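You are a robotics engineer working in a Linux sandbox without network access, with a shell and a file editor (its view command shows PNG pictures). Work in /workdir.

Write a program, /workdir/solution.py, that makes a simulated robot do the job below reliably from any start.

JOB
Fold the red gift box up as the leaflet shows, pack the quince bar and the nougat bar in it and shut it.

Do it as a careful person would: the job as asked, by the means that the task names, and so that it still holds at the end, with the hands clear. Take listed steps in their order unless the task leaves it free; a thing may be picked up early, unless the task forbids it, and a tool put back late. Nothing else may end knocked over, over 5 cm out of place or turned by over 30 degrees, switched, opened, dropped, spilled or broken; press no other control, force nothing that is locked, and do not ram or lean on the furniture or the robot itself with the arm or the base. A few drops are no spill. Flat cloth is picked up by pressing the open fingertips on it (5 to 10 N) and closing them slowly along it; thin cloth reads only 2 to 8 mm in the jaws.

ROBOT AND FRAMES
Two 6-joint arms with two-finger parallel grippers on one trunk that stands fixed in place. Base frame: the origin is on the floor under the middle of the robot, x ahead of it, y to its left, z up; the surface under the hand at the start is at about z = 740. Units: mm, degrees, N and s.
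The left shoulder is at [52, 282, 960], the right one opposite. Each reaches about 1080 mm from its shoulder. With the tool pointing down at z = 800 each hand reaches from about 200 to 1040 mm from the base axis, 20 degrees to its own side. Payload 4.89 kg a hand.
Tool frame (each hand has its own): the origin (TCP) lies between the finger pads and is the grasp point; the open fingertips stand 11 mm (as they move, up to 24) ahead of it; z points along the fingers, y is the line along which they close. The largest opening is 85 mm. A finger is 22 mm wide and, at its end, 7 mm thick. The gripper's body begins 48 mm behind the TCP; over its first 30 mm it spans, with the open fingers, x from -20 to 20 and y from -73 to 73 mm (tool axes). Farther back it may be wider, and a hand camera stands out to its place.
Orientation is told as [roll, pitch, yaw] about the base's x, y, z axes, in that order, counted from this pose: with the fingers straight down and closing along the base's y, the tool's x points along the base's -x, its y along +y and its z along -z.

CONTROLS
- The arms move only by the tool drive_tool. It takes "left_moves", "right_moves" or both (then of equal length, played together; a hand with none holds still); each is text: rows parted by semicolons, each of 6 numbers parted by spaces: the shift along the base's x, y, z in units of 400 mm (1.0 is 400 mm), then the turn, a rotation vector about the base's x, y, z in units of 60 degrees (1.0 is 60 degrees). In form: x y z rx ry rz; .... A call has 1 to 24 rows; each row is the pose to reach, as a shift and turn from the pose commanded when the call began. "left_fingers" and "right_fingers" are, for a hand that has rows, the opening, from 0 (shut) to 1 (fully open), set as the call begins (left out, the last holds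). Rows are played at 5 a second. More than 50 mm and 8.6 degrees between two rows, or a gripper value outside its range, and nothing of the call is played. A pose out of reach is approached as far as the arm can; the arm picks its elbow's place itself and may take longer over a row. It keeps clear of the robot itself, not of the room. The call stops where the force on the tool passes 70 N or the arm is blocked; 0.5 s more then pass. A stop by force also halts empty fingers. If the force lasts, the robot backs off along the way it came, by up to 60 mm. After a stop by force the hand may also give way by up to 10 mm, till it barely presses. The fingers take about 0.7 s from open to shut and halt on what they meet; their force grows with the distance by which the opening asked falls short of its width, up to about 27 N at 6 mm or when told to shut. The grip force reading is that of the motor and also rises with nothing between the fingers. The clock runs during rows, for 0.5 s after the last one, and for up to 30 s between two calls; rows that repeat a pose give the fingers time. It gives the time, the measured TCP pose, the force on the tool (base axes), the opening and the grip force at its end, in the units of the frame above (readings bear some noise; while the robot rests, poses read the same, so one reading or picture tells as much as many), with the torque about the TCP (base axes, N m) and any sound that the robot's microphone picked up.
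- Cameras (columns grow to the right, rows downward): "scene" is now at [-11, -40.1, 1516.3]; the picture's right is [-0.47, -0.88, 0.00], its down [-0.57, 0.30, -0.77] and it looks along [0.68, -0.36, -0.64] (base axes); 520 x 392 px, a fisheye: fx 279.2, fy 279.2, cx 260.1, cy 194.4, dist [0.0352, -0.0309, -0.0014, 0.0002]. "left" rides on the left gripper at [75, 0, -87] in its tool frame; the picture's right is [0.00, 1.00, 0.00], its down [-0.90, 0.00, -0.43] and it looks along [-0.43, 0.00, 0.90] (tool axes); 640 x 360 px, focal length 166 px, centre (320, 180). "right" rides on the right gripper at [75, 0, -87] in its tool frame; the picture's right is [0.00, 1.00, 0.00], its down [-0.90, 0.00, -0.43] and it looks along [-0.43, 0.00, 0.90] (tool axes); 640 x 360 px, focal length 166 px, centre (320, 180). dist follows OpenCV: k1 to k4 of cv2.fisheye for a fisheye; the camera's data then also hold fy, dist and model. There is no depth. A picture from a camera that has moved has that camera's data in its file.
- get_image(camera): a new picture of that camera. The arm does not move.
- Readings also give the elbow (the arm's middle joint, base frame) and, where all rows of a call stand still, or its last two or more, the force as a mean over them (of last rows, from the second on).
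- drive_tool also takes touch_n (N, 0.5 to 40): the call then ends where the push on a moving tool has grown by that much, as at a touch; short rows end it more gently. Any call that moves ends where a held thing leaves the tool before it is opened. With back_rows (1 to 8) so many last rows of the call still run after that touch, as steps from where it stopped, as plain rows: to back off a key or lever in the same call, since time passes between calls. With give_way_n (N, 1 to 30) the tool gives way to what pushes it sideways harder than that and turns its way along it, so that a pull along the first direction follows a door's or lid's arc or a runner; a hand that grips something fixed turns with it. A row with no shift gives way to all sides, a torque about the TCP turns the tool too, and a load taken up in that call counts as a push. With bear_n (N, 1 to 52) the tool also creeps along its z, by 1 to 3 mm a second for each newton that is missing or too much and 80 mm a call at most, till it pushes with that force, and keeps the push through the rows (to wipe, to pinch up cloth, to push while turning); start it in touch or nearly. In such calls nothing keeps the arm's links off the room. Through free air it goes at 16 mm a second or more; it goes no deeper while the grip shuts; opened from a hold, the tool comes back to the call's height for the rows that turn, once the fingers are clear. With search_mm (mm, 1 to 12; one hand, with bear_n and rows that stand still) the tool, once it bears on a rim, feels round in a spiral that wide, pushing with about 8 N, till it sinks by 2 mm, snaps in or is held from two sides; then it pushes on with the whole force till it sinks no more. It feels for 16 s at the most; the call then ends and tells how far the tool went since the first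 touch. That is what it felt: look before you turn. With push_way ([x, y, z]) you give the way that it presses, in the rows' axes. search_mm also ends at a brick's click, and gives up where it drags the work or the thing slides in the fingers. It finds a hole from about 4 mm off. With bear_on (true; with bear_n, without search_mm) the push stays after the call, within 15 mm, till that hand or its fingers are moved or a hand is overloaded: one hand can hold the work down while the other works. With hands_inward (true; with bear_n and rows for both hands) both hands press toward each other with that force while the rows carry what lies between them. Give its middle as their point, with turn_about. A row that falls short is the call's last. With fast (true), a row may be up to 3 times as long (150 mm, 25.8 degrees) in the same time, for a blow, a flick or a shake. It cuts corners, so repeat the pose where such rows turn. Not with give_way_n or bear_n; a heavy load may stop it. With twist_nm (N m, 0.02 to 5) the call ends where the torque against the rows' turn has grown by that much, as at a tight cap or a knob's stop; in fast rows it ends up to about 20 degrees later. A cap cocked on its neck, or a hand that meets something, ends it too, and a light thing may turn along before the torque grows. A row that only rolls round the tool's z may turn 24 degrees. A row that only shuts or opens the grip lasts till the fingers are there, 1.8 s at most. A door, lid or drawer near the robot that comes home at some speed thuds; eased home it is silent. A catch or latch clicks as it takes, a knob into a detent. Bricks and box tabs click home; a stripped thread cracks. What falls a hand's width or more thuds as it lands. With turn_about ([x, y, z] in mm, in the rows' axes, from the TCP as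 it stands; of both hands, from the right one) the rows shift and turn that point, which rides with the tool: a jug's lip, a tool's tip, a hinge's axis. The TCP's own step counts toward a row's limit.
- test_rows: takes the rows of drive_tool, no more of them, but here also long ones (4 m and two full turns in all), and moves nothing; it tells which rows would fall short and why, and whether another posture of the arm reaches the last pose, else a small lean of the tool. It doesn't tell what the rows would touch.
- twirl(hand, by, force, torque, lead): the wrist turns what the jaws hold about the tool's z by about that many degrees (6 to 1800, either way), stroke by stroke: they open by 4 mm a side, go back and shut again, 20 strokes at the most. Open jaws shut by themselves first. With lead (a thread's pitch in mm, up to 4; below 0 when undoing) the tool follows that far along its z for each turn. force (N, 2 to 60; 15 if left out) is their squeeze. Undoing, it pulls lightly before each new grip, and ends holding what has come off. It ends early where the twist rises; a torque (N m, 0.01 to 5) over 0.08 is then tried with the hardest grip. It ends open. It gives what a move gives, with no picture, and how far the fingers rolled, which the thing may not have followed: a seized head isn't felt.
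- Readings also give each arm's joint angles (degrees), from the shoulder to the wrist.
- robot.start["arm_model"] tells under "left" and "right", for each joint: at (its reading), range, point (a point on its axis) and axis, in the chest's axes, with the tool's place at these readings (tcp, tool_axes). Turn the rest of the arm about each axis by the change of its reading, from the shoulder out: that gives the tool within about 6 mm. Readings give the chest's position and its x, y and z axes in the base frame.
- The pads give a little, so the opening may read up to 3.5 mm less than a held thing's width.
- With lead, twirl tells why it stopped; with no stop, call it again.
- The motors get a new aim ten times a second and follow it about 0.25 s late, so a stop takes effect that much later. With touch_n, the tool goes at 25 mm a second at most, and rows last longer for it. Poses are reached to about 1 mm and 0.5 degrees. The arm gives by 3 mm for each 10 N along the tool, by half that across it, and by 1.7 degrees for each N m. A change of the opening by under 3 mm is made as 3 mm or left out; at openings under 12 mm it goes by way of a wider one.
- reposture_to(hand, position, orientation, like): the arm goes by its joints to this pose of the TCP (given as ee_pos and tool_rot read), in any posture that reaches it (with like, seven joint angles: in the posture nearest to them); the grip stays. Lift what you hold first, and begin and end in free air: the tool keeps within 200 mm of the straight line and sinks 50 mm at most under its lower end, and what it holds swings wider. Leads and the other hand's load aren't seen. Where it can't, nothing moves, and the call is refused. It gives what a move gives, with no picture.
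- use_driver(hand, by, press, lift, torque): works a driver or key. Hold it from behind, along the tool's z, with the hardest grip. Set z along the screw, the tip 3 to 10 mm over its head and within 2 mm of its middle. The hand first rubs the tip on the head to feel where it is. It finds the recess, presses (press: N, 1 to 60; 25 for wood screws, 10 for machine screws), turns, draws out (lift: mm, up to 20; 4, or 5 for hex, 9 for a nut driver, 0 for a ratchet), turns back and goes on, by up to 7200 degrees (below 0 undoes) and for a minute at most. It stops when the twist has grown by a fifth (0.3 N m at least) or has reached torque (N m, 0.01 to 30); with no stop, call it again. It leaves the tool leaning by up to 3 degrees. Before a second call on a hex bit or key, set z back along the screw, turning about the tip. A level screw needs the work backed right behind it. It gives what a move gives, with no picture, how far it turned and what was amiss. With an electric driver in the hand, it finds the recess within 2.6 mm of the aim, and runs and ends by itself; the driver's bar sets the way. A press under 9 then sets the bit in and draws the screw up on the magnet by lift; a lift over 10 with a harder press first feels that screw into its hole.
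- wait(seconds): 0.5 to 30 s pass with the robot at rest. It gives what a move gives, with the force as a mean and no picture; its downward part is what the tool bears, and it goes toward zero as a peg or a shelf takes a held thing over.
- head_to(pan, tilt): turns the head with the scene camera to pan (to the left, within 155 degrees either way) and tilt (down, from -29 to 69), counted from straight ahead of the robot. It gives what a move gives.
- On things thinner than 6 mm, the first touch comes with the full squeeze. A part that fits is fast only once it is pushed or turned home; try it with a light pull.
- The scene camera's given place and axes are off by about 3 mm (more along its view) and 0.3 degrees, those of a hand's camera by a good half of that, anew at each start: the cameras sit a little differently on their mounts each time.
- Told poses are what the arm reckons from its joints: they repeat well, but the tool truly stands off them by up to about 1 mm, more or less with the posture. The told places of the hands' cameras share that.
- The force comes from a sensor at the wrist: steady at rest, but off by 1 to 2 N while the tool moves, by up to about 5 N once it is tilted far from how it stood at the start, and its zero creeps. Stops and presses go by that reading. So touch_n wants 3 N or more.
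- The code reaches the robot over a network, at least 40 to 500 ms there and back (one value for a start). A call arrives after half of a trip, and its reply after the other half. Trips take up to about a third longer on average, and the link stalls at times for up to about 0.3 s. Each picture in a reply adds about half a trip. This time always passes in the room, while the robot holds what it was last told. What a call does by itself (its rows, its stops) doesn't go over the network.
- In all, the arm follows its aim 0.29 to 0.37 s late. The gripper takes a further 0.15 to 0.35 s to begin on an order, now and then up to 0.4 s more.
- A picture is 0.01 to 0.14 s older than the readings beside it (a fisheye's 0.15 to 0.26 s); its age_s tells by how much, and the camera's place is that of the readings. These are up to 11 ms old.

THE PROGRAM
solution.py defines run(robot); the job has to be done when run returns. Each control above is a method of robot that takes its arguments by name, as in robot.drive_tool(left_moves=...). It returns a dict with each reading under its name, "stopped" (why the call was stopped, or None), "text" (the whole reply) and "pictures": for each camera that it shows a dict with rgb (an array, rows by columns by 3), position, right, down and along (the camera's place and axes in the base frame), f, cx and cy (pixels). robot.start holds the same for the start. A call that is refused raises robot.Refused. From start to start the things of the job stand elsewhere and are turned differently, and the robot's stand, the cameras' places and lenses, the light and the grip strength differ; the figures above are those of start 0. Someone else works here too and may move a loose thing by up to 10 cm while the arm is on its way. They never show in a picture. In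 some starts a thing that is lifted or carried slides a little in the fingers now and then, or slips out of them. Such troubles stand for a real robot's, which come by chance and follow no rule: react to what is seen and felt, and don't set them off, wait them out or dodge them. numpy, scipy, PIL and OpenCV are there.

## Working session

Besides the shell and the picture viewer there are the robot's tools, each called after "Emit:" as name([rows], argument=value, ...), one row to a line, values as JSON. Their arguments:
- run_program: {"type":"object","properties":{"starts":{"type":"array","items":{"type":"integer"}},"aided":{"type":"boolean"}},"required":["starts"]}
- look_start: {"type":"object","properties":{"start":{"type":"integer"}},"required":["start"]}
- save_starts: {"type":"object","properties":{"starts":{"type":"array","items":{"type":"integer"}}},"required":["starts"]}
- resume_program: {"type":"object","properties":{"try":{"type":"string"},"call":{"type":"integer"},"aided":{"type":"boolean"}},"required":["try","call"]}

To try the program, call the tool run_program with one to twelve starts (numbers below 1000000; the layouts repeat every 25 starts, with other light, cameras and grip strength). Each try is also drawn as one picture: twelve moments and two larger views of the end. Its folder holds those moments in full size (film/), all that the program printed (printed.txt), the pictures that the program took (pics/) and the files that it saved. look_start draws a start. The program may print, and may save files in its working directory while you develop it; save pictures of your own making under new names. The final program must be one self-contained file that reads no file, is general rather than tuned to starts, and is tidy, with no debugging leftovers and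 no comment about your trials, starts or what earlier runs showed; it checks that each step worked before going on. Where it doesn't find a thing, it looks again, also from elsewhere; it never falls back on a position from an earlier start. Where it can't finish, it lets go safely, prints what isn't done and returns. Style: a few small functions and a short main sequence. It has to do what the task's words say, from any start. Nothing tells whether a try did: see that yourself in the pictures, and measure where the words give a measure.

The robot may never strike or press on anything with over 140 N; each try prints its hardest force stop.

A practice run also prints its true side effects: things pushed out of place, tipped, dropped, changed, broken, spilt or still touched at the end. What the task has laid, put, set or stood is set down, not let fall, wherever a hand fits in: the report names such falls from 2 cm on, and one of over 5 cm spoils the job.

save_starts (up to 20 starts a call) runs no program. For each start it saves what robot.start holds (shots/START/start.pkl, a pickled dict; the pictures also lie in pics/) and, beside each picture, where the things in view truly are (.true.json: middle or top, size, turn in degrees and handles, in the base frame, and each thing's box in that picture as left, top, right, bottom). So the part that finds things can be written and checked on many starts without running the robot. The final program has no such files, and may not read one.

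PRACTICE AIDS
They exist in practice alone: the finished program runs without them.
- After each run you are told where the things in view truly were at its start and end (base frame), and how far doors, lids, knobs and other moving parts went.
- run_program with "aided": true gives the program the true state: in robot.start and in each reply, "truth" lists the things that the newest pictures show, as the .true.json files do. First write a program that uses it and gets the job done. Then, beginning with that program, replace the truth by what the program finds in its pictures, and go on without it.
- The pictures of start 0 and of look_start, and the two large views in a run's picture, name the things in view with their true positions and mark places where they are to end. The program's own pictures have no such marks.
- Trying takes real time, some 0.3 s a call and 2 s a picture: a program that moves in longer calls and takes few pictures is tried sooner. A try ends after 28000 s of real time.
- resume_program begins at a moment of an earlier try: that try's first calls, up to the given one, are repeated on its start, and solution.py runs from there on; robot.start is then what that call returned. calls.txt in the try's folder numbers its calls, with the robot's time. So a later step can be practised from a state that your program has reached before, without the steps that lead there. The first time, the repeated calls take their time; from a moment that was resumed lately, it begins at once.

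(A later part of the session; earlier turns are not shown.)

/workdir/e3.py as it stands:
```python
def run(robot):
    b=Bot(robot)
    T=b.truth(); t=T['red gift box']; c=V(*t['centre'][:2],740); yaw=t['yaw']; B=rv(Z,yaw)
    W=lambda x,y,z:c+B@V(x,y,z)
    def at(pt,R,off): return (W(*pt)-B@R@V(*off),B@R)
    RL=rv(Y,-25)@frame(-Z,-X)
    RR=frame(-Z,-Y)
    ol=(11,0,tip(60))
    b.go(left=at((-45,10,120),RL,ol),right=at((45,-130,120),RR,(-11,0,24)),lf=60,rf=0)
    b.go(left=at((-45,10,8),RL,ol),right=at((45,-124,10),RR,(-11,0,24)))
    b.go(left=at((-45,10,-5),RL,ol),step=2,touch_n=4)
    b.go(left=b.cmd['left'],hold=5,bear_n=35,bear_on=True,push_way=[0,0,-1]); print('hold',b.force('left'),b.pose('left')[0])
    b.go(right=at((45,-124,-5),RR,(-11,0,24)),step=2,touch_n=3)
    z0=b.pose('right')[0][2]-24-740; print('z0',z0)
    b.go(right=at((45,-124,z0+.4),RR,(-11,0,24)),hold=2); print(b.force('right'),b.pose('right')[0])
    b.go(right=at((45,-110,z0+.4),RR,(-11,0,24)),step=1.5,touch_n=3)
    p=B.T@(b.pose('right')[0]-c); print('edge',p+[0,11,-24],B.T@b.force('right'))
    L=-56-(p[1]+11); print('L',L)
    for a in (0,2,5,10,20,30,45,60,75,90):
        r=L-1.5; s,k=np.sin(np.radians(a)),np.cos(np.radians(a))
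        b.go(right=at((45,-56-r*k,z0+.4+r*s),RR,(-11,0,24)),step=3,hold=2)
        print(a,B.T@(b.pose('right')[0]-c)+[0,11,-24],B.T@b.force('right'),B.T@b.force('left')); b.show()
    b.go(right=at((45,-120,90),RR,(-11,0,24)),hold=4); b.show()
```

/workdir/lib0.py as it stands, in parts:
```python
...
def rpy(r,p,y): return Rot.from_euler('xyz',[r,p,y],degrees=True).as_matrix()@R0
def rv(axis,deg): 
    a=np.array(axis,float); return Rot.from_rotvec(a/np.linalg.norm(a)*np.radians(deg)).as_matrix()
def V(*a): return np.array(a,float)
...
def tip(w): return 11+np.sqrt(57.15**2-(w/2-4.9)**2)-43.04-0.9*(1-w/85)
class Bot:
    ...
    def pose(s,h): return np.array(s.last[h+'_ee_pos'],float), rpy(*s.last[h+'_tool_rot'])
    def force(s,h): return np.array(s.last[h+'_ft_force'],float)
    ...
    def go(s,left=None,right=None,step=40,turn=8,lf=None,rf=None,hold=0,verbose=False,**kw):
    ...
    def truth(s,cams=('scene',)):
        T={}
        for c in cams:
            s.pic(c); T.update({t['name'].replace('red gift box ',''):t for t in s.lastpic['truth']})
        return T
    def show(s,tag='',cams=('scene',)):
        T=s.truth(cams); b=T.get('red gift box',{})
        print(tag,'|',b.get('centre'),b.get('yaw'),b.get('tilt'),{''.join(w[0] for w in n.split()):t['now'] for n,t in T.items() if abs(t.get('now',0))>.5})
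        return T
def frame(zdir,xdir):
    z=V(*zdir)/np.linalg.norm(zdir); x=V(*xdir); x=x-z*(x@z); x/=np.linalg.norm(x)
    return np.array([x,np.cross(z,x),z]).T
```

Emit:
run_program(starts=[2], aided=true)

```text
start 2: the program ran to its end; ended at 41 s after 30 calls; force stops 0; side effects: gift box is still touched; picture: runs/008_start2/film.png
truly, at the start (base frame, mm): red gift box middle [707.0, 56.0, 741.0], turned -102.0 degrees; quince bar middle [464.0, -151.0, 757.0], turned 179.0 degrees; red gift box inside top [711.0, 55.0, 742.0], turned -102.0 degrees; nougat bar middle [458.0, -235.0, 756.0], turned 172.0 degrees; red gift box left front ear middle [649.0, 184.0, 741.0], turned to -0.0 degrees (shut 90.0, open 0.0); red gift box left wall top middle [740.0, 206.0, 741.0], turned to 0.0 degrees (shut 90.0, open 0.0); red gift box left inner wall middle [747.0, 237.0, 741.0], turned to 0.0 degrees (shut 90.0, open 0.0); red gift box left outer wall middle [734.0, 174.0, 741.0], turned to -0.0 degrees (shut 90.0, open 0.0); red gift box front wall middle [624.0, 74.0, 741.0], turned to 0.0 degrees (shut 90.0, open 0.0); sweets board middle [461.0, -193.0, 744.0], turned 176.0 degrees; red gift box left back ear middle [814.0, 148.0, 741.0], turned to 0.0 degrees (shut 90.0, open 0.0); red gift box right front ear middle [601.0, -36.0, 741.0], turned to -0.0 degrees (shut 90.0, open 0.0); red gift box right inner wall middle [668.0, -125.0, 741.0], turned to 0.0 degrees (shut 90.0, open 0.0); red gift box back wall middle [792.0, 37.0, 741.0], turned to -0.0 degrees (shut 90.0, open 0.0); red gift box right wall top middle [674.0, -94.0, 741.0], turned to 0.0 degrees (shut 90.0, open 0.0); red gift box right outer wall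 middle [681.0, -62.0, 741.0], turned to -0.0 degrees (shut 90.0, open 0.0)
truly, at the end (base frame, mm): red gift box middle [708.0, 56.0, 741.0], turned -103.0 degrees; quince bar middle [464.0, -151.0, 757.0], turned 179.0 degrees; red gift box inside top [712.0, 55.0, 742.0], turned -103.0 degrees; nougat bar middle [458.0, -235.0, 756.0], turned 172.0 degrees; red gift box left outer wall middle [734.0, 174.0, 741.0], turned to 0.0 degrees (shut 90.0, open 0.0); red gift box back wall middle [792.0, 37.0, 741.0], turned to 0.0 degrees (shut 90.0, open 0.0); red gift box left back ear middle [815.0, 148.0, 741.0], turned to 0.0 degrees (shut 90.0, open 0.0); red gift box front wall middle [624.0, 74.0, 741.0], turned to 0.0 degrees (shut 90.0, open 0.0); red gift box left wall top middle [741.0, 205.0, 741.0], turned to -0.0 degrees (shut 90.0, open 0.0); red gift box left front ear middle [650.0, 184.0, 741.0], turned to 0.0 degrees (shut 90.0, open 0.0); red gift box right front ear middle [601.0, -36.0, 741.0], turned to 0.0 degrees (shut 90.0, open 0.0); red gift box left inner wall middle [748.0, 237.0, 741.0], turned to -0.0 degrees (shut 90.0, open 0.0); red gift box right outer wall middle [682.0, -62.0, 741.0], turned to 0.0 degrees (shut 90.0, open 0.0); red gift box lid middle [875.0, 19.0, 741.0], turned to -0.0 degrees (shut 90.0, open 0.0); red gift box right back ear middle [766.0, -73.0, 741.0], turned to 0.0 degrees (shut 90.0, open 0.0); red gift box left lid wing middle [899.0, 121.0, 741.0], turned to 0.0 degrees (shut 90.0, open 0.0)
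truly, parts that move: red gift box left front ear turns from 90 (shut) to 0 (open) degrees: -0 at the start, -0 to -0 on the way, 0 at the end; red gift box left wall top turns from 90 (shut) to 0 (open) degrees: 0 at the start, 0 to 0 on the way, -0 at the end; red gift box left inner wall turns from 90 (shut) to 0 (open) degrees: 0 at the start, 0 to 0 on the way, -0 at the end; red gift box left outer wall turns from 90 (shut) to 0 (open) degrees: -0 at the start, -0 to -0 on the way, 0 at the end; red gift box front wall turns from 90 (shut) to 0 (open) degrees: 0 at the start, 0 to 0 on the way, 0 at the end; red gift box left back ear turns from 90 (shut) to 0 (open) degrees: 0 at the start, 0 to 0 on the way, 0 at the end; red gift box right front ear turns from 90 (shut) to 0 (open) degrees: -0 at the start, -0 to -0 on the way, 0 at the end; red gift box right inner wall turns from 90 (shut) to 0 (open) degrees: 0 at the start, 0 to 0 on the way, 0 at the end
   >> 7.2 stopped in row 6 (left hand): the force on the tool changed by as much as was asked; the commanded pose now lies on the row's line, as far along as the tool got
hold [-6.7  1.7 35.2] [726.8  96.1 762.2]
   >> 11.4 stopped in row 8 (right hand): the force on the tool changed by as much as was asked; the commanded pose now lies on the row's line, as far along as the tool got
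z0 0.0
[-0.6 -0.5  0.9] [565.6  39.7 764. ]
   >> 15.4 stopped in row 5 (right hand): the force on the tool changed by as much as was asked; the commanded pose now lies on the row's line, as far along as the tool got
edge [  45.3 -119.2    0.3] [0.1 0.7 1.3]
L 63.23451069831913
0 [  44.3 -118.1    0.1] [-0.6  0.2  1.5] [-0.3 -6.4 35. ]
 | [708.0, 56.0, 741.0] -102.0 0 {}
2 [  44.6 -118.5    2.2] [0.3 0.1 0. ] [-0.4 -6.2 35.4]
 | [708.0, 56.0, 741.0] -102.0 0 {}
5 [  44.3 -117.8    5.3] [ 0.2  0.1 -0.1] [-0.6 -6.5 35.4]
 | [708.0, 56.0, 741.0] -102.0 0 {}
10 [  44.3 -117.5   10.7] [ 0.6  0.  -0.3] [-0.3 -6.2 35.2]
 | [708.0, 56.0, 741.0] -102.0 0 {}
20 [  44.4 -115.    20.7] [ 0.2  0.  -0.7] [-0.1 -6.1 35.1]
 | [708.0, 56.0, 741.0] -102.0 0 {}
30 [  44.9 -110.1   30.6] [ 0.1 -0.4 -0.1] [-0.2 -6.1 35. ]
 | [708.0, 56.0, 741.0] -102.0 0 {}
45 [  44.2 -100.    43.7] [ 0.4 -0.  -0.1] [ 0.  -5.8 35.1]
 | [708.0, 56.0, 741.0] -102.0 0 {}
60 [ 44.8 -87.   53.3] [ 0.1 -0.1 -0.5] [-0.1 -6.1 35.3]
 | [708.0, 56.0, 741.0] -102.0 0 {}
75 [ 44.9 -72.3  60. ] [0.5 0.  0.2] [-0.2 -5.8 35. ]
 | [708.0, 56.0, 741.0] -102.0 0 {}
90 [ 44.7 -56.8  61.8] [ 0.2 -0.5 -0.2] [-0.2 -5.6 35.3]
 | [708.0, 56.0, 741.0] -102.0 0 {}
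 | [708.0, 56.0, 741.0] -103.0 0 {}
```

```bash
cd /workdir; python3 - <<'E'
s=open('e3.py').read()
a=s.index("    b.go(right=at((45,-124,z0+.4)")
s=s[:a]+'''    b.go(right=at((45,-124,z0+3),RR,(-11,0,24)))
    b.go(right=at((45,-120,z0+.7),RR,(-11,0,24)),hold=2); print(b.force('right'),b.pose('right')[0])
    for y in (-117,-116,-115,-114.5,-114,-113.5,-113):
        b.go(right=at((45,y,z0+.7),RR,(-11,0,24)),hold=2)
        f=B.T@b.force('right')
        print(y,B.T@(b.pose('right')[0]-c)+[0,11,-24],f)
        if f[1]<-8: break
    L=-56-y; print('L',L)
    for a in (2,5,10,20,30,45,60,75,90):
        r=L; s,k=np.sin(np.radians(a)),np.cos(np.radians(a))
        b.go(right=at((45,-56-r*k,z0+.7+r*s),RR,(-11,0,24)),step=3,hold=2)
        print(a,B.T@(b.pose('right')[0]-c)+[0,11,-24],B.T@b.force('right'),B.T@b.force('left')); b.show()
    b.go(right=at((45,-120,90),RR,(-11,0,24)),hold=4); b.show()
'''
open('e3.py','w').write(s)
E
cat lib0.py e3.py > solution.py
```

```text
(no output)
```

Emit:
run_program(starts=[2], aided=true)

```text
start 2: the program ran to its end; ended at 48 s after 35 calls; force stops 0; side effects: gift box is still touched; picture: runs/009_start2/film.png
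truly, at the start (base frame, mm): red gift box middle [707.0, 56.0, 741.0], turned -102.0 degrees; quince bar middle [464.0, -151.0, 757.0], turned 179.0 degrees; red gift box inside top [711.0, 55.0, 742.0], turned -102.0 degrees; nougat bar middle [458.0, -235.0, 756.0], turned 172.0 degrees; red gift box left front ear middle [649.0, 184.0, 741.0], turned to -0.0 degrees (shut 90.0, open 0.0); red gift box left wall top middle [740.0, 206.0, 741.0], turned to 0.0 degrees (shut 90.0, open 0.0); red gift box left inner wall middle [747.0, 237.0, 741.0], turned to 0.0 degrees (shut 90.0, open 0.0); red gift box left outer wall middle [734.0, 174.0, 741.0], turned to -0.0 degrees (shut 90.0, open 0.0); red gift box front wall middle [624.0, 74.0, 741.0], turned to 0.0 degrees (shut 90.0, open 0.0); sweets board middle [461.0, -193.0, 744.0], turned 176.0 degrees; red gift box left back ear middle [814.0, 148.0, 741.0], turned to 0.0 degrees (shut 90.0, open 0.0); red gift box right front ear middle [601.0, -36.0, 741.0], turned to -0.0 degrees (shut 90.0, open 0.0); red gift box right inner wall middle [668.0, -125.0, 741.0], turned to 0.0 degrees (shut 90.0, open 0.0); red gift box back wall middle [792.0, 37.0, 741.0], turned to -0.0 degrees (shut 90.0, open 0.0); red gift box right wall top middle [674.0, -94.0, 741.0], turned to 0.0 degrees (shut 90.0, open 0.0); red gift box right outer wall middle [681.0, -62.0, 741.0], turned to -0.0 degrees (shut 90.0, open 0.0)
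truly, at the end (base frame, mm): red gift box middle [708.0, 56.0, 741.0], turned -102.0 degrees; quince bar middle [464.0, -151.0, 757.0], turned 179.0 degrees; red gift box inside top [712.0, 55.0, 742.0], turned -102.0 degrees; nougat bar middle [458.0, -235.0, 756.0], turned 172.0 degrees; red gift box left outer wall middle [734.0, 174.0, 741.0], turned to 0.0 degrees (shut 90.0, open 0.0); red gift box back wall middle [792.0, 37.0, 741.0], turned to 0.0 degrees (shut 90.0, open 0.0); red gift box left back ear middle [815.0, 148.0, 741.0], turned to 0.0 degrees (shut 90.0, open 0.0); red gift box front wall middle [624.0, 74.0, 741.0], turned to 0.4 degrees (shut 90.0, open 0.0); red gift box left wall top middle [741.0, 205.0, 741.0], turned to -0.0 degrees (shut 90.0, open 0.0); red gift box left front ear middle [650.0, 184.0, 741.0], turned to 0.0 degrees (shut 90.0, open 0.0); red gift box right front ear middle [601.0, -37.0, 741.0], turned to -0.0 degrees (shut 90.0, open 0.0); red gift box left inner wall middle [748.0, 237.0, 741.0], turned to -0.0 degrees (shut 90.0, open 0.0); red gift box right outer wall middle [682.0, -62.0, 741.0], turned to 0.0 degrees (shut 90.0, open 0.0); red gift box lid middle [875.0, 19.0, 741.0], turned to -0.0 degrees (shut 90.0, open 0.0); red gift box right back ear middle [766.0, -73.0, 741.0], turned to 0.0 degrees (shut 90.0, open 0.0); red gift box left lid wing middle [899.0, 121.0, 741.0], turned to 0.0 degrees (shut 90.0, open 0.0)
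truly, parts that move: red gift box left front ear turns from 90 (shut) to 0 (open) degrees: -0 at the start, -0 to -0 on the way, 0 at the end; red gift box left wall top turns from 90 (shut) to 0 (open) degrees: 0 at the start, 0 to 0 on the way, -0 at the end; red gift box left inner wall turns from 90 (shut) to 0 (open) degrees: 0 at the start, 0 to 0 on the way, -0 at the end; red gift box left outer wall turns from 90 (shut) to 0 (open) degrees: -0 at the start, -0 to -0 on the way, 0 at the end; red gift box front wall turns from 90 (shut) to 0 (open) degrees: 0 at the start, 0 to 4.9 on the way, 0.4 at the end; red gift box left back ear turns from 90 (shut) to 0 (open) degrees: 0 at the start, 0 to 0 on the way, 0 at the end; red gift box right front ear turns from 90 (shut) to 0 (open) degrees: -0 at the start, -0 to -0 on the way, -0 at the end; red gift box right inner wall turns from 90 (shut) to 0 (open) degrees: 0 at the start, 0 to 0 on the way, 0 at the end
   >> 7.2 stopped in row 6 (left hand): the force on the tool changed by as much as was asked; the commanded pose now lies on the row's line, as far along as the tool got
hold [-6.7  1.7 35.2] [726.8  96.1 762.2]
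   >> 11.4 stopped in row 8 (right hand): the force on the tool changed by as much as was asked; the commanded pose now lies on the row's line, as far along as the tool got
z0 0.0
[-0.2 -0.4  0.9] [569.8  39.7 764.2]
-117 [  44.4 -116.8    0.1] [ 0.3 -0.5  0.5]
-116 [  45.1 -115.9    0.6] [ 0.4 -0.3  0.6]
-115 [  44.4 -115.     0.2] [ 0.2 -1.6  0.1]
-114.5 [  44.4 -114.9    0.2] [ 0.5 -1.4  0.3]
-114 [  44.4 -114.9    0.2] [ 0.2 -1.4  0.4]
-113.5 [  44.4 -114.8    0.1] [-0.4 -5.1  1.8]
-113 [  44.4 -114.7    0.1] [-0.2 -4.8  1.5]
L 57
2 [  44.6 -114.6    1.6] [-0.3 -4.8 -0.4] [-0.2 -5.8 35.2]
 | [708.0, 56.0, 741.0] -102.0 0 {'fw': 1.5}
5 [  44.8 -114.2    5.4] [-0.3 -4.4 -0.5] [-0.3 -5.6 35.1]
 | [708.0, 56.0, 741.0] -102.0 0 {'fw': 4.9}
10 [  44.8 -111.7   10.3] [ 0.2 -0.3 -0.1] [-0.4 -6.  35.1]
 | [708.0, 56.0, 741.0] -102.0 0 {}
20 [  45.  -109.5   19.5] [ 0.2  0.  -0.1] [-0.2 -5.6 35. ]
 | [708.0, 56.0, 741.0] -102.0 0 {}
30 [  44.5 -105.3   28. ] [-0.2 -0.   0.1] [-0.3 -5.4 35.4]
 | [708.0, 56.0, 741.0] -102.0 0 {}
45 [ 44.2 -96.   40.3] [ 0.2  0.2 -0.5] [-0.3 -5.3 35. ]
 | [708.0, 56.0, 741.0] -102.0 0 {}
60 [ 45.2 -84.5  49.2] [-0.2 -0.4 -0.5] [-0.2 -5.2 35.3]
 | [708.0, 56.0, 741.0] -102.0 0 {}
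75 [ 44.5 -70.6  55.4] [ 0.5 -0.5  0.2] [-0.2 -5.  35.1]
 | [708.0, 56.0, 741.0] -102.0 0 {}
90 [ 44.6 -56.3  57.2] [ 0.4 -0.5  0.2] [-0.1 -5.2 35.1]
 | [708.0, 56.0, 741.0] -102.0 0 {}
 | [708.0, 56.0, 741.0] -102.0 0 {}
```

```bash
cd /workdir; python3 - <<'E'
s=open('e3.py').read()
a=s.index("    b.go(right=at((45,-124,z0+3)")
s=s[:a]+'''    b.go(right=at((45,-124,z0+3),RR,(-11,0,24)))
    def P(a,r):
        s,k=np.sin(np.radians(a)),np.cos(np.radians(a))
        return at((45,-56-r*k,z0+.7+r*s),RR,(-11,0,24))
    for top,L in ((12,55),(20,55),(30,55),(45,55)):
        b.go(right=at((45,-122,z0+.7),RR,(-11,0,24)),hold=1)
        b.go(right=P(0,L),step=3,hold=1)
        print(B.T@(b.pose('right')[0]-c)+[0,11,-24],B.T@b.force('right'))
        b.go(right=[P(a,L) for a in np.linspace(0,top,int(top/5)+2)[1:]],step=20,hold=1)
        print(top,B.T@(b.pose('right')[0]-c)+[0,11,-24],B.T@b.force('right')); b.show()
        b.last=robot.wait(seconds=2);print(top,B.T@(b.pose('right')[0]-c)+[0,11,-24],B.T@b.force('right')); b.show()
        b.go(right=P(top,70),hold=2); T=b.show('released')
        if T['front wall']['now']>2: break
    b.last=robot.wait(seconds=10);b.show('later')
'''
open('e3.py','w').write(s)
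E
cat lib0.py e3.py > solution.py
```

```text
(no output)
```

Emit:
run_program(starts=[2], aided=true)

```text
start 2: the program ran to its end; ended at 46 s after 25 calls; force stops 0; side effects: gift box is still touched; picture: runs/010_start2/film.png
truly, at the start (base frame, mm): red gift box middle [707.0, 56.0, 741.0], turned -102.0 degrees; quince bar middle [464.0, -151.0, 757.0], turned 179.0 degrees; red gift box inside top [711.0, 55.0, 742.0], turned -102.0 degrees; nougat bar middle [458.0, -235.0, 756.0], turned 172.0 degrees; red gift box left front ear middle [649.0, 184.0, 741.0], turned to -0.0 degrees (shut 90.0, open 0.0); red gift box left wall top middle [740.0, 206.0, 741.0], turned to 0.0 degrees (shut 90.0, open 0.0); red gift box left inner wall middle [747.0, 237.0, 741.0], turned to 0.0 degrees (shut 90.0, open 0.0); red gift box left outer wall middle [734.0, 174.0, 741.0], turned to -0.0 degrees (shut 90.0, open 0.0); red gift box front wall middle [624.0, 74.0, 741.0], turned to 0.0 degrees (shut 90.0, open 0.0); sweets board middle [461.0, -193.0, 744.0], turned 176.0 degrees; red gift box left back ear middle [814.0, 148.0, 741.0], turned to 0.0 degrees (shut 90.0, open 0.0); red gift box right front ear middle [601.0, -36.0, 741.0], turned to -0.0 degrees (shut 90.0, open 0.0); red gift box right inner wall middle [668.0, -125.0, 741.0], turned to 0.0 degrees (shut 90.0, open 0.0); red gift box back wall middle [792.0, 37.0, 741.0], turned to -0.0 degrees (shut 90.0, open 0.0); red gift box right wall top middle [674.0, -94.0, 741.0], turned to 0.0 degrees (shut 90.0, open 0.0); red gift box right outer wall middle [681.0, -62.0, 741.0], turned to -0.0 degrees (shut 90.0, open 0.0)
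truly, at the end (base frame, mm): red gift box middle [710.0, 56.0, 741.0], turned -102.0 degrees; quince bar middle [464.0, -151.0, 757.0], turned 179.0 degrees; red gift box inside top [714.0, 55.0, 742.0], turned -102.0 degrees; nougat bar middle [458.0, -235.0, 756.0], turned 172.0 degrees; red gift box front wall middle [626.0, 73.0, 743.0], turned to 4.8 degrees (shut 90.0, open 0.0); red gift box left outer wall middle [734.0, 174.0, 741.0], turned to 0.0 degrees (shut 90.0, open 0.0); red gift box back wall middle [794.0, 38.0, 741.0], turned to 0.0 degrees (shut 90.0, open 0.0); red gift box right front ear middle [604.0, -38.0, 743.0], turned to 0.0 degrees (shut 90.0, open 0.0); red gift box left back ear middle [815.0, 149.0, 741.0], turned to 0.0 degrees (shut 90.0, open 0.0); red gift box left wall top middle [741.0, 206.0, 741.0], turned to 0.0 degrees (shut 90.0, open 0.0); red gift box left front ear middle [650.0, 184.0, 743.0], turned to 0.0 degrees (shut 90.0, open 0.0); red gift box left inner wall middle [747.0, 237.0, 741.0], turned to 0.0 degrees (shut 90.0, open 0.0); red gift box right outer wall middle [685.0, -63.0, 741.0], turned to 0.1 degrees (shut 90.0, open 0.0); red gift box lid middle [877.0, 21.0, 741.0], turned to -0.0 degrees (shut 90.0, open 0.0); red gift box right back ear middle [769.0, -72.0, 741.0], turned to 0.0 degrees (shut 90.0, open 0.0); red gift box left lid wing middle [900.0, 123.0, 741.0], turned to 0.0 degrees (shut 90.0, open 0.0)
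truly, parts that move: red gift box left front ear turns from 90 (shut) to 0 (open) degrees: -0 at the start, -0 to -0 on the way, 0 at the end; red gift box left wall top turns from 90 (shut) to 0 (open) degrees: 0 at the start, 0 to 0 on the way, 0 at the end; red gift box left inner wall turns from 90 (shut) to 0 (open) degrees: 0 at the start, 0 to 0 on the way, 0 at the end; red gift box left outer wall turns from 90 (shut) to 0 (open) degrees: -0 at the start, -0 to -0 on the way, 0 at the end; red gift box front wall turns from 90 (shut) to 0 (open) degrees: 0 at the start, 0 to 18.5 on the way, 4.8 at the end; red gift box left back ear turns from 90 (shut) to 0 (open) degrees: 0 at the start, 0 to 0 on the way, 0 at the end; red gift box right front ear turns from 90 (shut) to 0 (open) degrees: -0 at the start, -0 to -0 on the way, 0 at the end; red gift box right inner wall turns from 90 (shut) to 0 (open) degrees: 0 at the start, 0 to 0 on the way, 0 at the end
   >> 7.2 stopped in row 6 (left hand): the force on the tool changed by as much as was asked; the commanded pose now lies on the row's line, as far along as the tool got
hold [-6.7  1.7 35.2] [726.8  96.1 762.2]
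   >> 11.4 stopped in row 8 (right hand): the force on the tool changed by as much as was asked; the commanded pose now lies on the row's line, as far along as the tool got
z0 0.0
[  44.8 -112.8    0.1] [ 0.8 -6.6  1.3]
12 [  45.2 -109.7   11.8] [ 0.6  0.1 -0.8]
 | [709.0, 56.0, 741.0] -102.0 0 {'fw': 1.2}
12 [  45.1 -109.8   11.8] [ 0.3 -0.  -0.5]
 | [709.0, 56.0, 741.0] -102.0 0 {'fw': 1.2}
released | [709.0, 56.0, 741.0] -102.0 0 {'fw': 1.1}
[  44.9 -112.7   -0.1] [-0.3 -5.   2.1]
20 [  44.9 -109.3   17.9] [ 0.1 -6.3 -0.7]
 | [709.0, 56.0, 741.0] -102.0 0 {'fw': 18.4}
20 [  44.9 -109.2   18. ] [ 0.2 -5.7 -0.7]
 | [710.0, 56.0, 741.0] -102.0 0 {'fw': 18.5}
released | [710.0, 56.0, 741.0] -102.0 0 {'fw': 4.8}
later | [710.0, 56.0, 741.0] -102.0 0 {'fw': 4.8}
```

```bash
cd /workdir; cat > e3.py <<'E'
def run(robot):
    b=Bot(robot)
    T=b.truth(); t=T['red gift box']; c=V(*t['centre'][:2],740); yaw=t['yaw']; B=rv(Z,yaw)
    W=lambda x,y,z:c+B@V(x,y,z)
    def at(pt,R,off): return (W(*pt)-B@R@V(*off),B@R)
    RL=rv(X,-25)@frame(-Z,Y)
    RR=frame(-Z,-Y)
    ol=(11,0,tip(60))
    b.go(left=at((0,52,120),RL,ol),right=at((45,-130,120),RR,(-11,0,24)),lf=60,rf=0)
    b.go(left=at((0,52,8),RL,ol),right=at((45,-124,10),RR,(-11,0,24)))
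    b.go(left=at((0,52,-5),RL,ol),step=2,touch_n=4)
    b.go(left=b.cmd['left'],hold=5,bear_n=35,bear_on=True,push_way=[0,0,-1]); print('hold',B.T@b.force('left'),b.pose('left')[0])
    z0=0
    def P(a,r,dz=0,R=RR):
        s,k=np.sin(np.radians(a)),np.cos(np.radians(a))
        return at((45,-56-r*k,z0+.7+r*s+dz),R,(-11,0,24))
    def rep(tag): print(tag,B.T@(b.pose('right')[0]+b.pose('right')[1]@V(-11,0,24)-c),B.T@b.force('right'),B.T@b.force('left')); return b.show()
    for top,L in ((8,56),(16,56),(45,56)):
        b.go(right=at((45,-122,z0+.7),RR,(-11,0,24)),hold=1)
        b.go(right=P(0,L),step=3,hold=1)
        b.go(right=[P(a,L) for a in np.linspace(0,top,int(top/5)+2)[1:]],step=20,hold=1)
        rep(top)
        b.go(right=P(top,70),hold=2); T=b.show('released')
    # push from beneath with a leaning finger
    R2=rv(X,50)@RR
    def Q(a,r=45):
        s,k=np.sin(np.radians(a)),np.cos(np.radians(a))
        return at((45,-56-r*k-s,1+r*s-k),R2,(-11,0,24))
    b.go(right=at((45,-130,40),R2,(-11,0,24)))
    b.go(right=at((45,-130,18),R2,(-11,0,24)))
    b.go(right=Q(20),step=10)
    a0=20
    for top in (60,90,105,120,135,150):
        b.go(right=[Q(a,50) for a in np.arange(a0,top+1,5)],hold=2); rep(top)
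        b.go(right=[Q(a,50) for a in np.arange(top,top-51,-10)],hold=2); a0=top-50; rep('released')
    b.last=robot.wait(seconds=20);b.show('later')
E
cat lib0.py e3.py > solution.py
```

```text
(no output)
```

Emit:
run_program(starts=[2], aided=true)

```text
start 2: the program crashed; ended at 11 s after 6 calls; force stops 0; side effects: none; picture: runs/011_start2/film.png
truly, at the start (base frame, mm): red gift box middle [707.0, 56.0, 741.0], turned -102.0 degrees; quince bar middle [464.0, -151.0, 757.0], turned 179.0 degrees; red gift box inside top [711.0, 55.0, 742.0], turned -102.0 degrees; nougat bar middle [458.0, -235.0, 756.0], turned 172.0 degrees; red gift box left front ear middle [649.0, 184.0, 741.0], turned to -0.0 degrees (shut 90.0, open 0.0); red gift box left wall top middle [740.0, 206.0, 741.0], turned to 0.0 degrees (shut 90.0, open 0.0); red gift box left inner wall middle [747.0, 237.0, 741.0], turned to 0.0 degrees (shut 90.0, open 0.0); red gift box left outer wall middle [734.0, 174.0, 741.0], turned to -0.0 degrees (shut 90.0, open 0.0); red gift box front wall middle [624.0, 74.0, 741.0], turned to 0.0 degrees (shut 90.0, open 0.0); sweets board middle [461.0, -193.0, 744.0], turned 176.0 degrees; red gift box left back ear middle [814.0, 148.0, 741.0], turned to 0.0 degrees (shut 90.0, open 0.0); red gift box right front ear middle [601.0, -36.0, 741.0], turned to -0.0 degrees (shut 90.0, open 0.0); red gift box right inner wall middle [668.0, -125.0, 741.0], turned to 0.0 degrees (shut 90.0, open 0.0); red gift box back wall middle [792.0, 37.0, 741.0], turned to -0.0 degrees (shut 90.0, open 0.0); red gift box right wall top middle [674.0, -94.0, 741.0], turned to 0.0 degrees (shut 90.0, open 0.0); red gift box right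 outer wall middle [681.0, -62.0, 741.0], turned to -0.0 degrees (shut 90.0, open 0.0)
truly, at the end (base frame, mm): red gift box middle [707.0, 56.0, 741.0], turned -102.0 degrees; quince bar middle [464.0, -151.0, 757.0], turned 179.0 degrees; red gift box inside top [711.0, 55.0, 742.0], turned -102.0 degrees; nougat bar middle [458.0, -235.0, 756.0], turned 172.0 degrees; red gift box back wall middle [792.0, 37.0, 741.0], turned to -0.0 degrees (shut 90.0, open 0.0); red gift box right front ear middle [601.0, -36.0, 741.0], turned to -0.0 degrees (shut 90.0, open 0.0); red gift box front wall middle [624.0, 74.0, 741.0], turned to 0.0 degrees (shut 90.0, open 0.0); red gift box left back ear middle [814.0, 148.0, 741.0], turned to 0.0 degrees (shut 90.0, open 0.0); red gift box left outer wall middle [734.0, 174.0, 741.0], turned to -0.0 degrees (shut 90.0, open 0.0); red gift box lid middle [874.0, 19.0, 741.0], turned to -0.0 degrees (shut 90.0, open 0.0); red gift box right back ear middle [766.0, -73.0, 741.0], turned to 0.0 degrees (shut 90.0, open 0.0); red gift box right outer wall middle [681.0, -62.0, 741.0], turned to -0.0 degrees (shut 90.0, open 0.0); red gift box left wall top middle [740.0, 206.0, 741.0], turned to 0.0 degrees (shut 90.0, open 0.0); red gift box left lid wing middle [898.0, 121.0, 741.0], turned to 0.0 degrees (shut 90.0, open 0.0); red gift box left front ear middle [649.0, 184.0, 741.0], turned to -0.0 degrees (shut 90.0, open 0.0); red gift box right wall top middle [674.0, -94.0, 741.0], turned to 0.0 degrees (shut 90.0, open 0.0)
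truly, parts that move: red gift box left front ear turns from 90 (shut) to 0 (open) degrees: -0 at the start, -0 to -0 on the way, -0 at the end; red gift box left wall top turns from 90 (shut) to 0 (open) degrees: 0 at the start, 0 to 0 on the way, 0 at the end; red gift box left inner wall turns from 90 (shut) to 0 (open) degrees: 0 at the start, 0 to 0 on the way, 0 at the end; red gift box left outer wall turns from 90 (shut) to 0 (open) degrees: -0 at the start, -0 to -0 on the way, -0 at the end; red gift box front wall turns from 90 (shut) to 0 (open) degrees: 0 at the start, 0 to 0 on the way, 0 at the end; red gift box left back ear turns from 90 (shut) to 0 (open) degrees: 0 at the start, 0 to 0 on the way, 0 at the end; red gift box right front ear turns from 90 (shut) to 0 (open) degrees: -0 at the start, -0 to -0 on the way, -0 at the end; red gift box right inner wall turns from 90 (shut) to 0 (open) degrees: 0 at the start, 0 to 0 on the way, 0 at the end
   >> 5.2 left hand out of reach, approached as far as the arm can: row 21 (row 21: joint 6 at its end (1 is at the shoulder); short by 4.0 mm and 2.0 degrees)
   resync left [-8.5 11.9  5.7]
   resync right [ -1.2 -16.1   6.7]
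   >> 6.4 left hand out of reach, approached as far as the arm can: row 1 (row 1: joint 6 at its end (1 is at the shoulder); short by 20.0 mm and 3.0 degrees)
   resync left [-6.1 12.  98.1]
   resync right [ -4.9 -10.7  77.2]
   >> 9.2 left hand out of reach, approached as far as the arm can: row 10 (row 10: joint 6 at its end (1 is at the shoulder); short by 3.0 mm and 2.0 degrees)
   resync left [-1.4  5.2 29.8]
   >> 10.5 left hand out of reach, approached as far as the arm can: row 1 (row 1: joint 6 at its end (1 is at the shoulder); short by 22.0 mm and 4.0 degrees)
   resync left [-2.7 10.5 66.6]
Traceback (most recent call last):
  File "solution.py", line 79, in run
    b.go(left=at((0,52,-5),RL,ol),step=2,touch_n=4)
    ~~~~^^^^^^^^^^^^^^^^^^^^^^^^^^^^^^^^^^^^^^^^^^^
  File "solution.py", line 41, in go
    s.last=s.r.drive_tool(**args)
           ~~~~~~~~~~~~~~^^^^^^^^
Refused: row 1 steps farther than a row can; nothing moved
```

```bash
cd /workdir; cat > kin.py <<'E'
import numpy as np
SIDE={'left':-1,'right':1}
LIM=np.array([[-170,170],[-95,112],[2,164],[-66,273],[-170,170],[-175,175.]])
def ik(hand,p,R,links=False):
    """vectorised; returns joints (deg), reach margin"""
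    m=np.array([1,SIDE[hand],1.]); p=np.asarray(p,float)*m; tz=R[...,:,2]*m; tx=R[...,:,0]*m
    base=np.array([60,-420,960.])
    w=p-242*tz-base
    q1=np.arctan2(w[...,1],w[...,0])-np.arcsin(np.clip(134/np.hypot(w[...,0],w[...,1]),-1,1))
    z0=np.zeros_like(q1)
    n=np.stack([-np.sin(q1),np.cos(q1),z0],-1); e=np.stack([np.cos(q1),np.sin(q1),z0],-1)
    u=np.cross(tz,n); u=u/np.linalg.norm(u,axis=-1,keepdims=True)
    dot=lambda a,b:(a*b).sum(-1)
    q5=np.arccos(dot(tz,n))
    w1=w-100*u-134*n
    a,h=dot(w1,e),w1[...,2]; D=np.hypot(a,h)
    q3=np.arccos(np.clip((D*D-425**2-392**2)/(2*425*392),-1,1))
    q2=np.arctan2(a,h)-np.arctan2(392*np.sin(q3),425+392*np.cos(q3))
    phi=np.arctan2(dot(u,e),u[...,2])
    q4=q2+q3+np.pi/2-phi
    q6=np.arctan2(-dot(tx,np.cross(tz,u)),-dot(tx,u))
    q=np.degrees(np.stack([q1,q2,q3,q4,q5,q6],-1))
    if links:
        el=425*(np.sin(q2)[...,None]*e+np.cos(q2)[...,None]*np.array([0,0,1.]))
        return q,817-D,{k:(v+base)*m for k,v in dict(elbow=el,w1=w1,w2=w-100*u,w3=w).items()},n*m,u*m
    return q,817-D
if __name__=='__main__':
    from lib0 import *
    print(ik('left',[836.7,-80.4,953.3],rpy(.2,-39.7,-57.2)),[18.3,50.2,61.8,144.9,66.5,-31.8])
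    print(ik('right',[763.4,-425.9,1003.2],rpy(.2,-39.9,32.9)),[-22.3,20,103,148.3,58.1,-47.9])
    print(ik('left',[883,-230,926],rpy(0,-40,-57)))
E
python3 kin.py
sed -i 's/RL=rv(X,-25)@frame(-Z,Y)/RL=rv(Y,-25)@frame(-Z,-X)/; s/tip(60)/tip(30)/; s/lf=60/lf=30/; s/at((0,52,/at((-30,32,/g' e3.py; cat lib0.py e3.py > solution.py
```

```text
(array([ 18.4,  50.2,  61.8, 145. ,  66.6, -31.7]), np.float64(115.78029922778876)) [18.3, 50.2, 61.8, 144.9, 66.5, -31.8]
(array([-22.4,  20. , 102.9, 148.2,  58.1, -48. ]), np.float64(307.2037822204002)) [-22.3, 20, 103, 148.3, 58.1, -47.9]
(array([ 26.6,  83.5,   0. , 119.4,  71. , -24.2]), np.float64(-0.03306958123869208))
```

Emit:
run_program(starts=[2], aided=true)

```text
start 2: the program ran to its end; ended at 100 s after 52 calls; force stops 0; side effects: gift box is still touched; picture: runs/012_start2/film.png
truly, at the start (base frame, mm): red gift box middle [707.0, 56.0, 741.0], turned -102.0 degrees; quince bar middle [464.0, -151.0, 757.0], turned 179.0 degrees; red gift box inside top [711.0, 55.0, 742.0], turned -102.0 degrees; nougat bar middle [458.0, -235.0, 756.0], turned 172.0 degrees; red gift box left front ear middle [649.0, 184.0, 741.0], turned to -0.0 degrees (shut 90.0, open 0.0); red gift box left wall top middle [740.0, 206.0, 741.0], turned to 0.0 degrees (shut 90.0, open 0.0); red gift box left inner wall middle [747.0, 237.0, 741.0], turned to 0.0 degrees (shut 90.0, open 0.0); red gift box left outer wall middle [734.0, 174.0, 741.0], turned to -0.0 degrees (shut 90.0, open 0.0); red gift box front wall middle [624.0, 74.0, 741.0], turned to 0.0 degrees (shut 90.0, open 0.0); sweets board middle [461.0, -193.0, 744.0], turned 176.0 degrees; red gift box left back ear middle [814.0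, 148.0, 741.0], turned to 0.0 degrees (shut 90.0, open 0.0); red gift box right front ear middle [601.0, -36.0, 741.0], turned to -0.0 degrees (shut 90.0, open 0.0); red gift box right inner wall middle [668.0, -125.0, 741.0], turned to 0.0 degrees (shut 90.0, open 0.0); red gift box back wall middle [792.0, 37.0, 741.0], turned to -0.0 degrees (shut 90.0, open 0.0); red gift box right wall top middle [674.0, -94.0, 741.0], turned to 0.0 degrees (shut 90.0, open 0.0); red gift box right outer wall middle [681.0, -62.0, 741.0], turned to -0.0 degrees (shut 90.0, open 0.0)
truly, at the end (base frame, mm): red gift box middle [709.0, 56.0, 741.0], turned -102.0 degrees; quince bar middle [464.0, -151.0, 757.0], turned 179.0 degrees; red gift box inside top [713.0, 55.0, 742.0], turned -102.0 degrees; nougat bar middle [458.0, -235.0, 756.0], turned 172.0 degrees; red gift box back wall middle [793.0, 37.0, 741.0], turned to 0.0 degrees (shut 90.0, open 0.0); red gift box front wall middle [625.0, 74.0, 741.0], turned to 0.0 degrees (shut 90.0, open 0.0); red gift box right front ear middle [602.0, -37.0, 741.0], turned to 0.0 degrees (shut 90.0, open 0.0); red gift box left outer wall middle [735.0, 174.0, 741.0], turned to 0.0 degrees (shut 90.0, open 0.0); red gift box left back ear middle [815.0, 148.0, 741.0], turned to 0.0 degrees (shut 90.0, open 0.0); red gift box right outer wall middle [683.0, -63.0, 741.0], turned to 0.0 degrees (shut 90.0, open 0.0); red gift box left wall top middle [741.0, 205.0, 741.0], turned to -0.0 degrees (shut 90.0, open 0.0); red gift box right wall top middle [676.0, -94.0, 741.0], turned to -0.0 degrees (shut 90.0, open 0.0); red gift box lid middle [876.0, 19.0, 741.0], turned to -0.0 degrees (shut 90.0, open 0.0); red gift box left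 front ear middle [650.0, 184.0, 741.0], turned to 0.0 degrees (shut 90.0, open 0.0); red gift box right back ear middle [767.0, -73.0, 741.0], turned to 0.0 degrees (shut 90.0, open 0.0); red gift box left inner wall middle [748.0, 236.0, 741.0], turned to -0.0 degrees (shut 90.0, open 0.0)
truly, parts that move: red gift box left front ear turns from 90 (shut) to 0 (open) degrees: -0 at the start, -0 to -0 on the way, 0 at the end; red gift box left wall top turns from 90 (shut) to 0 (open) degrees: 0 at the start, 0 to 0 on the way, -0 at the end; red gift box left inner wall turns from 90 (shut) to 0 (open) degrees: 0 at the start, 0 to 0 on the way, -0 at the end; red gift box left outer wall turns from 90 (shut) to 0 (open) degrees: -0 at the start, -0 to -0 on the way, 0 at the end; red gift box front wall turns from 90 (shut) to 0 (open) degrees: 0 at the start, 0 to 7.5 on the way, 0 at the end; red gift box left back ear turns from 90 (shut) to 0 (open) degrees: 0 at the start, 0 to 0 on the way, 0 at the end; red gift box right front ear turns from 90 (shut) to 0 (open) degrees: -0 at the start, -0 to -0 on the way, 0 at the end; red gift box right inner wall turns from 90 (shut) to 0 (open) degrees: 0 at the start, 0 to 0 on the way, -0 at the end
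   >> 7.1 stopped in row 6 (left hand): the force on the tool changed by as much as was asked; the commanded pose now lies on the row's line, as far along as the tool got
hold [ 0.2 -7.4 35.4] [745.3  78.6 766.6]
8 [  45.7 -113.9    8.1] [-0.2 -4.8 -1.1] [ 0.4 -6.5 35.1]
 | [708.0, 56.0, 741.0] -102.0 0 {'fw': 7.5}
released | [708.0, 56.0, 741.0] -102.0 0 {}
16 [  45.5 -109.8   16. ] [ 0.4 -0.4 -0.1] [ 0.3 -6.1 35.2]
 | [708.0, 56.0, 741.0] -102.0 0 {}
released | [708.0, 56.0, 741.0] -102.0 0 {}
45 [ 45.6 -96.3  40.5] [ 0.2 -0.4  0. ] [ 0.2 -6.  35.1]
 | [708.0, 56.0, 741.0] -102.0 0 {'fw': 1.1}
released | [708.0, 56.0, 741.0] -102.0 0 {'fw': 1.1}
60 [ 45.1 -82.3  44.1] [ 1.2 -0.3  0.2] [ 0.3 -5.4 35.3]
 | [708.0, 56.0, 741.0] -102.0 0 {}
released [  45.3 -104.    17.4] [ 3.1  4.1 19. ] [ 0.2 -4.9 34.7]
 | [708.0, 56.0, 741.0] -102.0 0 {}
90 [ 45.9 -57.4  50.8] [1.5 0.  0.5] [-0.2 -5.  35.1]
 | [708.0, 56.0, 741.0] -102.0 0 {}
released [ 45.  -94.8  32.4] [1.4 0.6 0.2] [ 0.2 -5.2 35. ]
 | [708.0, 56.0, 741.0] -102.0 0 {}
105 [ 45.5 -44.3  50. ] [ 1.4 -0.3  0.7] [ 0.5 -5.  34.9]
 | [708.0, 56.0, 741.0] -102.0 0 {}
released [ 45.6 -85.5  41.6] [1.7 0.5 0.7] [ 0.3 -4.7 35. ]
 | [709.0, 56.0, 741.0] -102.0 0 {}
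120 [ 45.3 -32.2  44.7] [1.6 0.2 0.9] [ 0.1 -4.9 35. ]
 | [709.0, 56.0, 741.0] -102.0 0 {}
released [ 45.5 -74.4  48. ] [1.9 0.  0. ] [ 0.3 -4.7 35.3]
 | [709.0, 56.0, 741.0] -102.0 0 {}
135 [ 45.2 -22.   37.4] [ 1.5 -0.1  0.5] [ 0.6 -4.8 35.2]
 | [709.0, 56.0, 741.0] -102.0 0 {}
released [ 45.6 -61.8  50.7] [1.2 0.8 0. ] [ 0.2 -4.6 35.3]
 | [709.0, 56.0, 741.0] -102.0 0 {}
150 [ 46.  -13.   27.4] [ 1.3 -0.1  0.4] [ 0.  -4.5 35.1]
 | [709.0, 56.0, 741.0] -102.0 0 {}
released [ 45.6 -48.5  50.6] [1.8 0.8 0.5] [ 0.1 -4.6 35.3]
 | [709.0, 56.0, 741.0] -102.0 0 {}
later | [709.0, 56.0, 741.0] -102.0 0 {}
```

```bash
cd /workdir; python3 - <<'E'
s=open('e3.py').read()
a=s.index("    for top,L in ((8"); e=s.index("    # push from")
s=s[:a]+'''    b.go(left=(b.cmd['left'][0]-Z*0,B@RL),hold=2); print('re',B.T@b.force('left'),b.pose('left')[0]-b.cmd['left'][0])
    b.go(left=(b.cmd['left'][0]-Z*15-B@Y*3,B@RL),hold=2,step=4); print('re',B.T@b.force('left'),b.pose('left')[0]-b.cmd['left'][0])
    for top,L in ((45,53),(45,52),(45,51)):
        b.go(right=at((45,-122,z0+.7),RR,(-11,0,24)),hold=1)
        b.go(right=P(0,L),step=3,hold=1); rep('pre')
        b.go(right=[P(a,L) for a in np.linspace(0,top,int(top/7)+2)[1:]],step=20,hold=1)
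        T=rep(top)
        b.go(right=P(top,70),hold=2); T=b.show('released')
        if T['front wall']['now']>10: break
'''+s[e:]
s=s.replace("bear_n=35,bear_on=True,push_way=[0,0,-1]","")
s=s.replace("(60,90,105,120,135,150)","(70,90,110,130,150)").replace("np.arange(top,top-51,-10)],hold=2); a0=top-50; rep('released')","np.arange(top,top-41,-10)],hold=2); a0=top-40; b.show('released')")
s=s.replace("(45,-130,18),R2","(45,-130,19),R2").replace("Q(20),step","Q(28),step").replace("a0=20","a0=30")
open('e3.py','w').write(s)
E
cat lib0.py e3.py > solution.py
```

```text
(no output)
```

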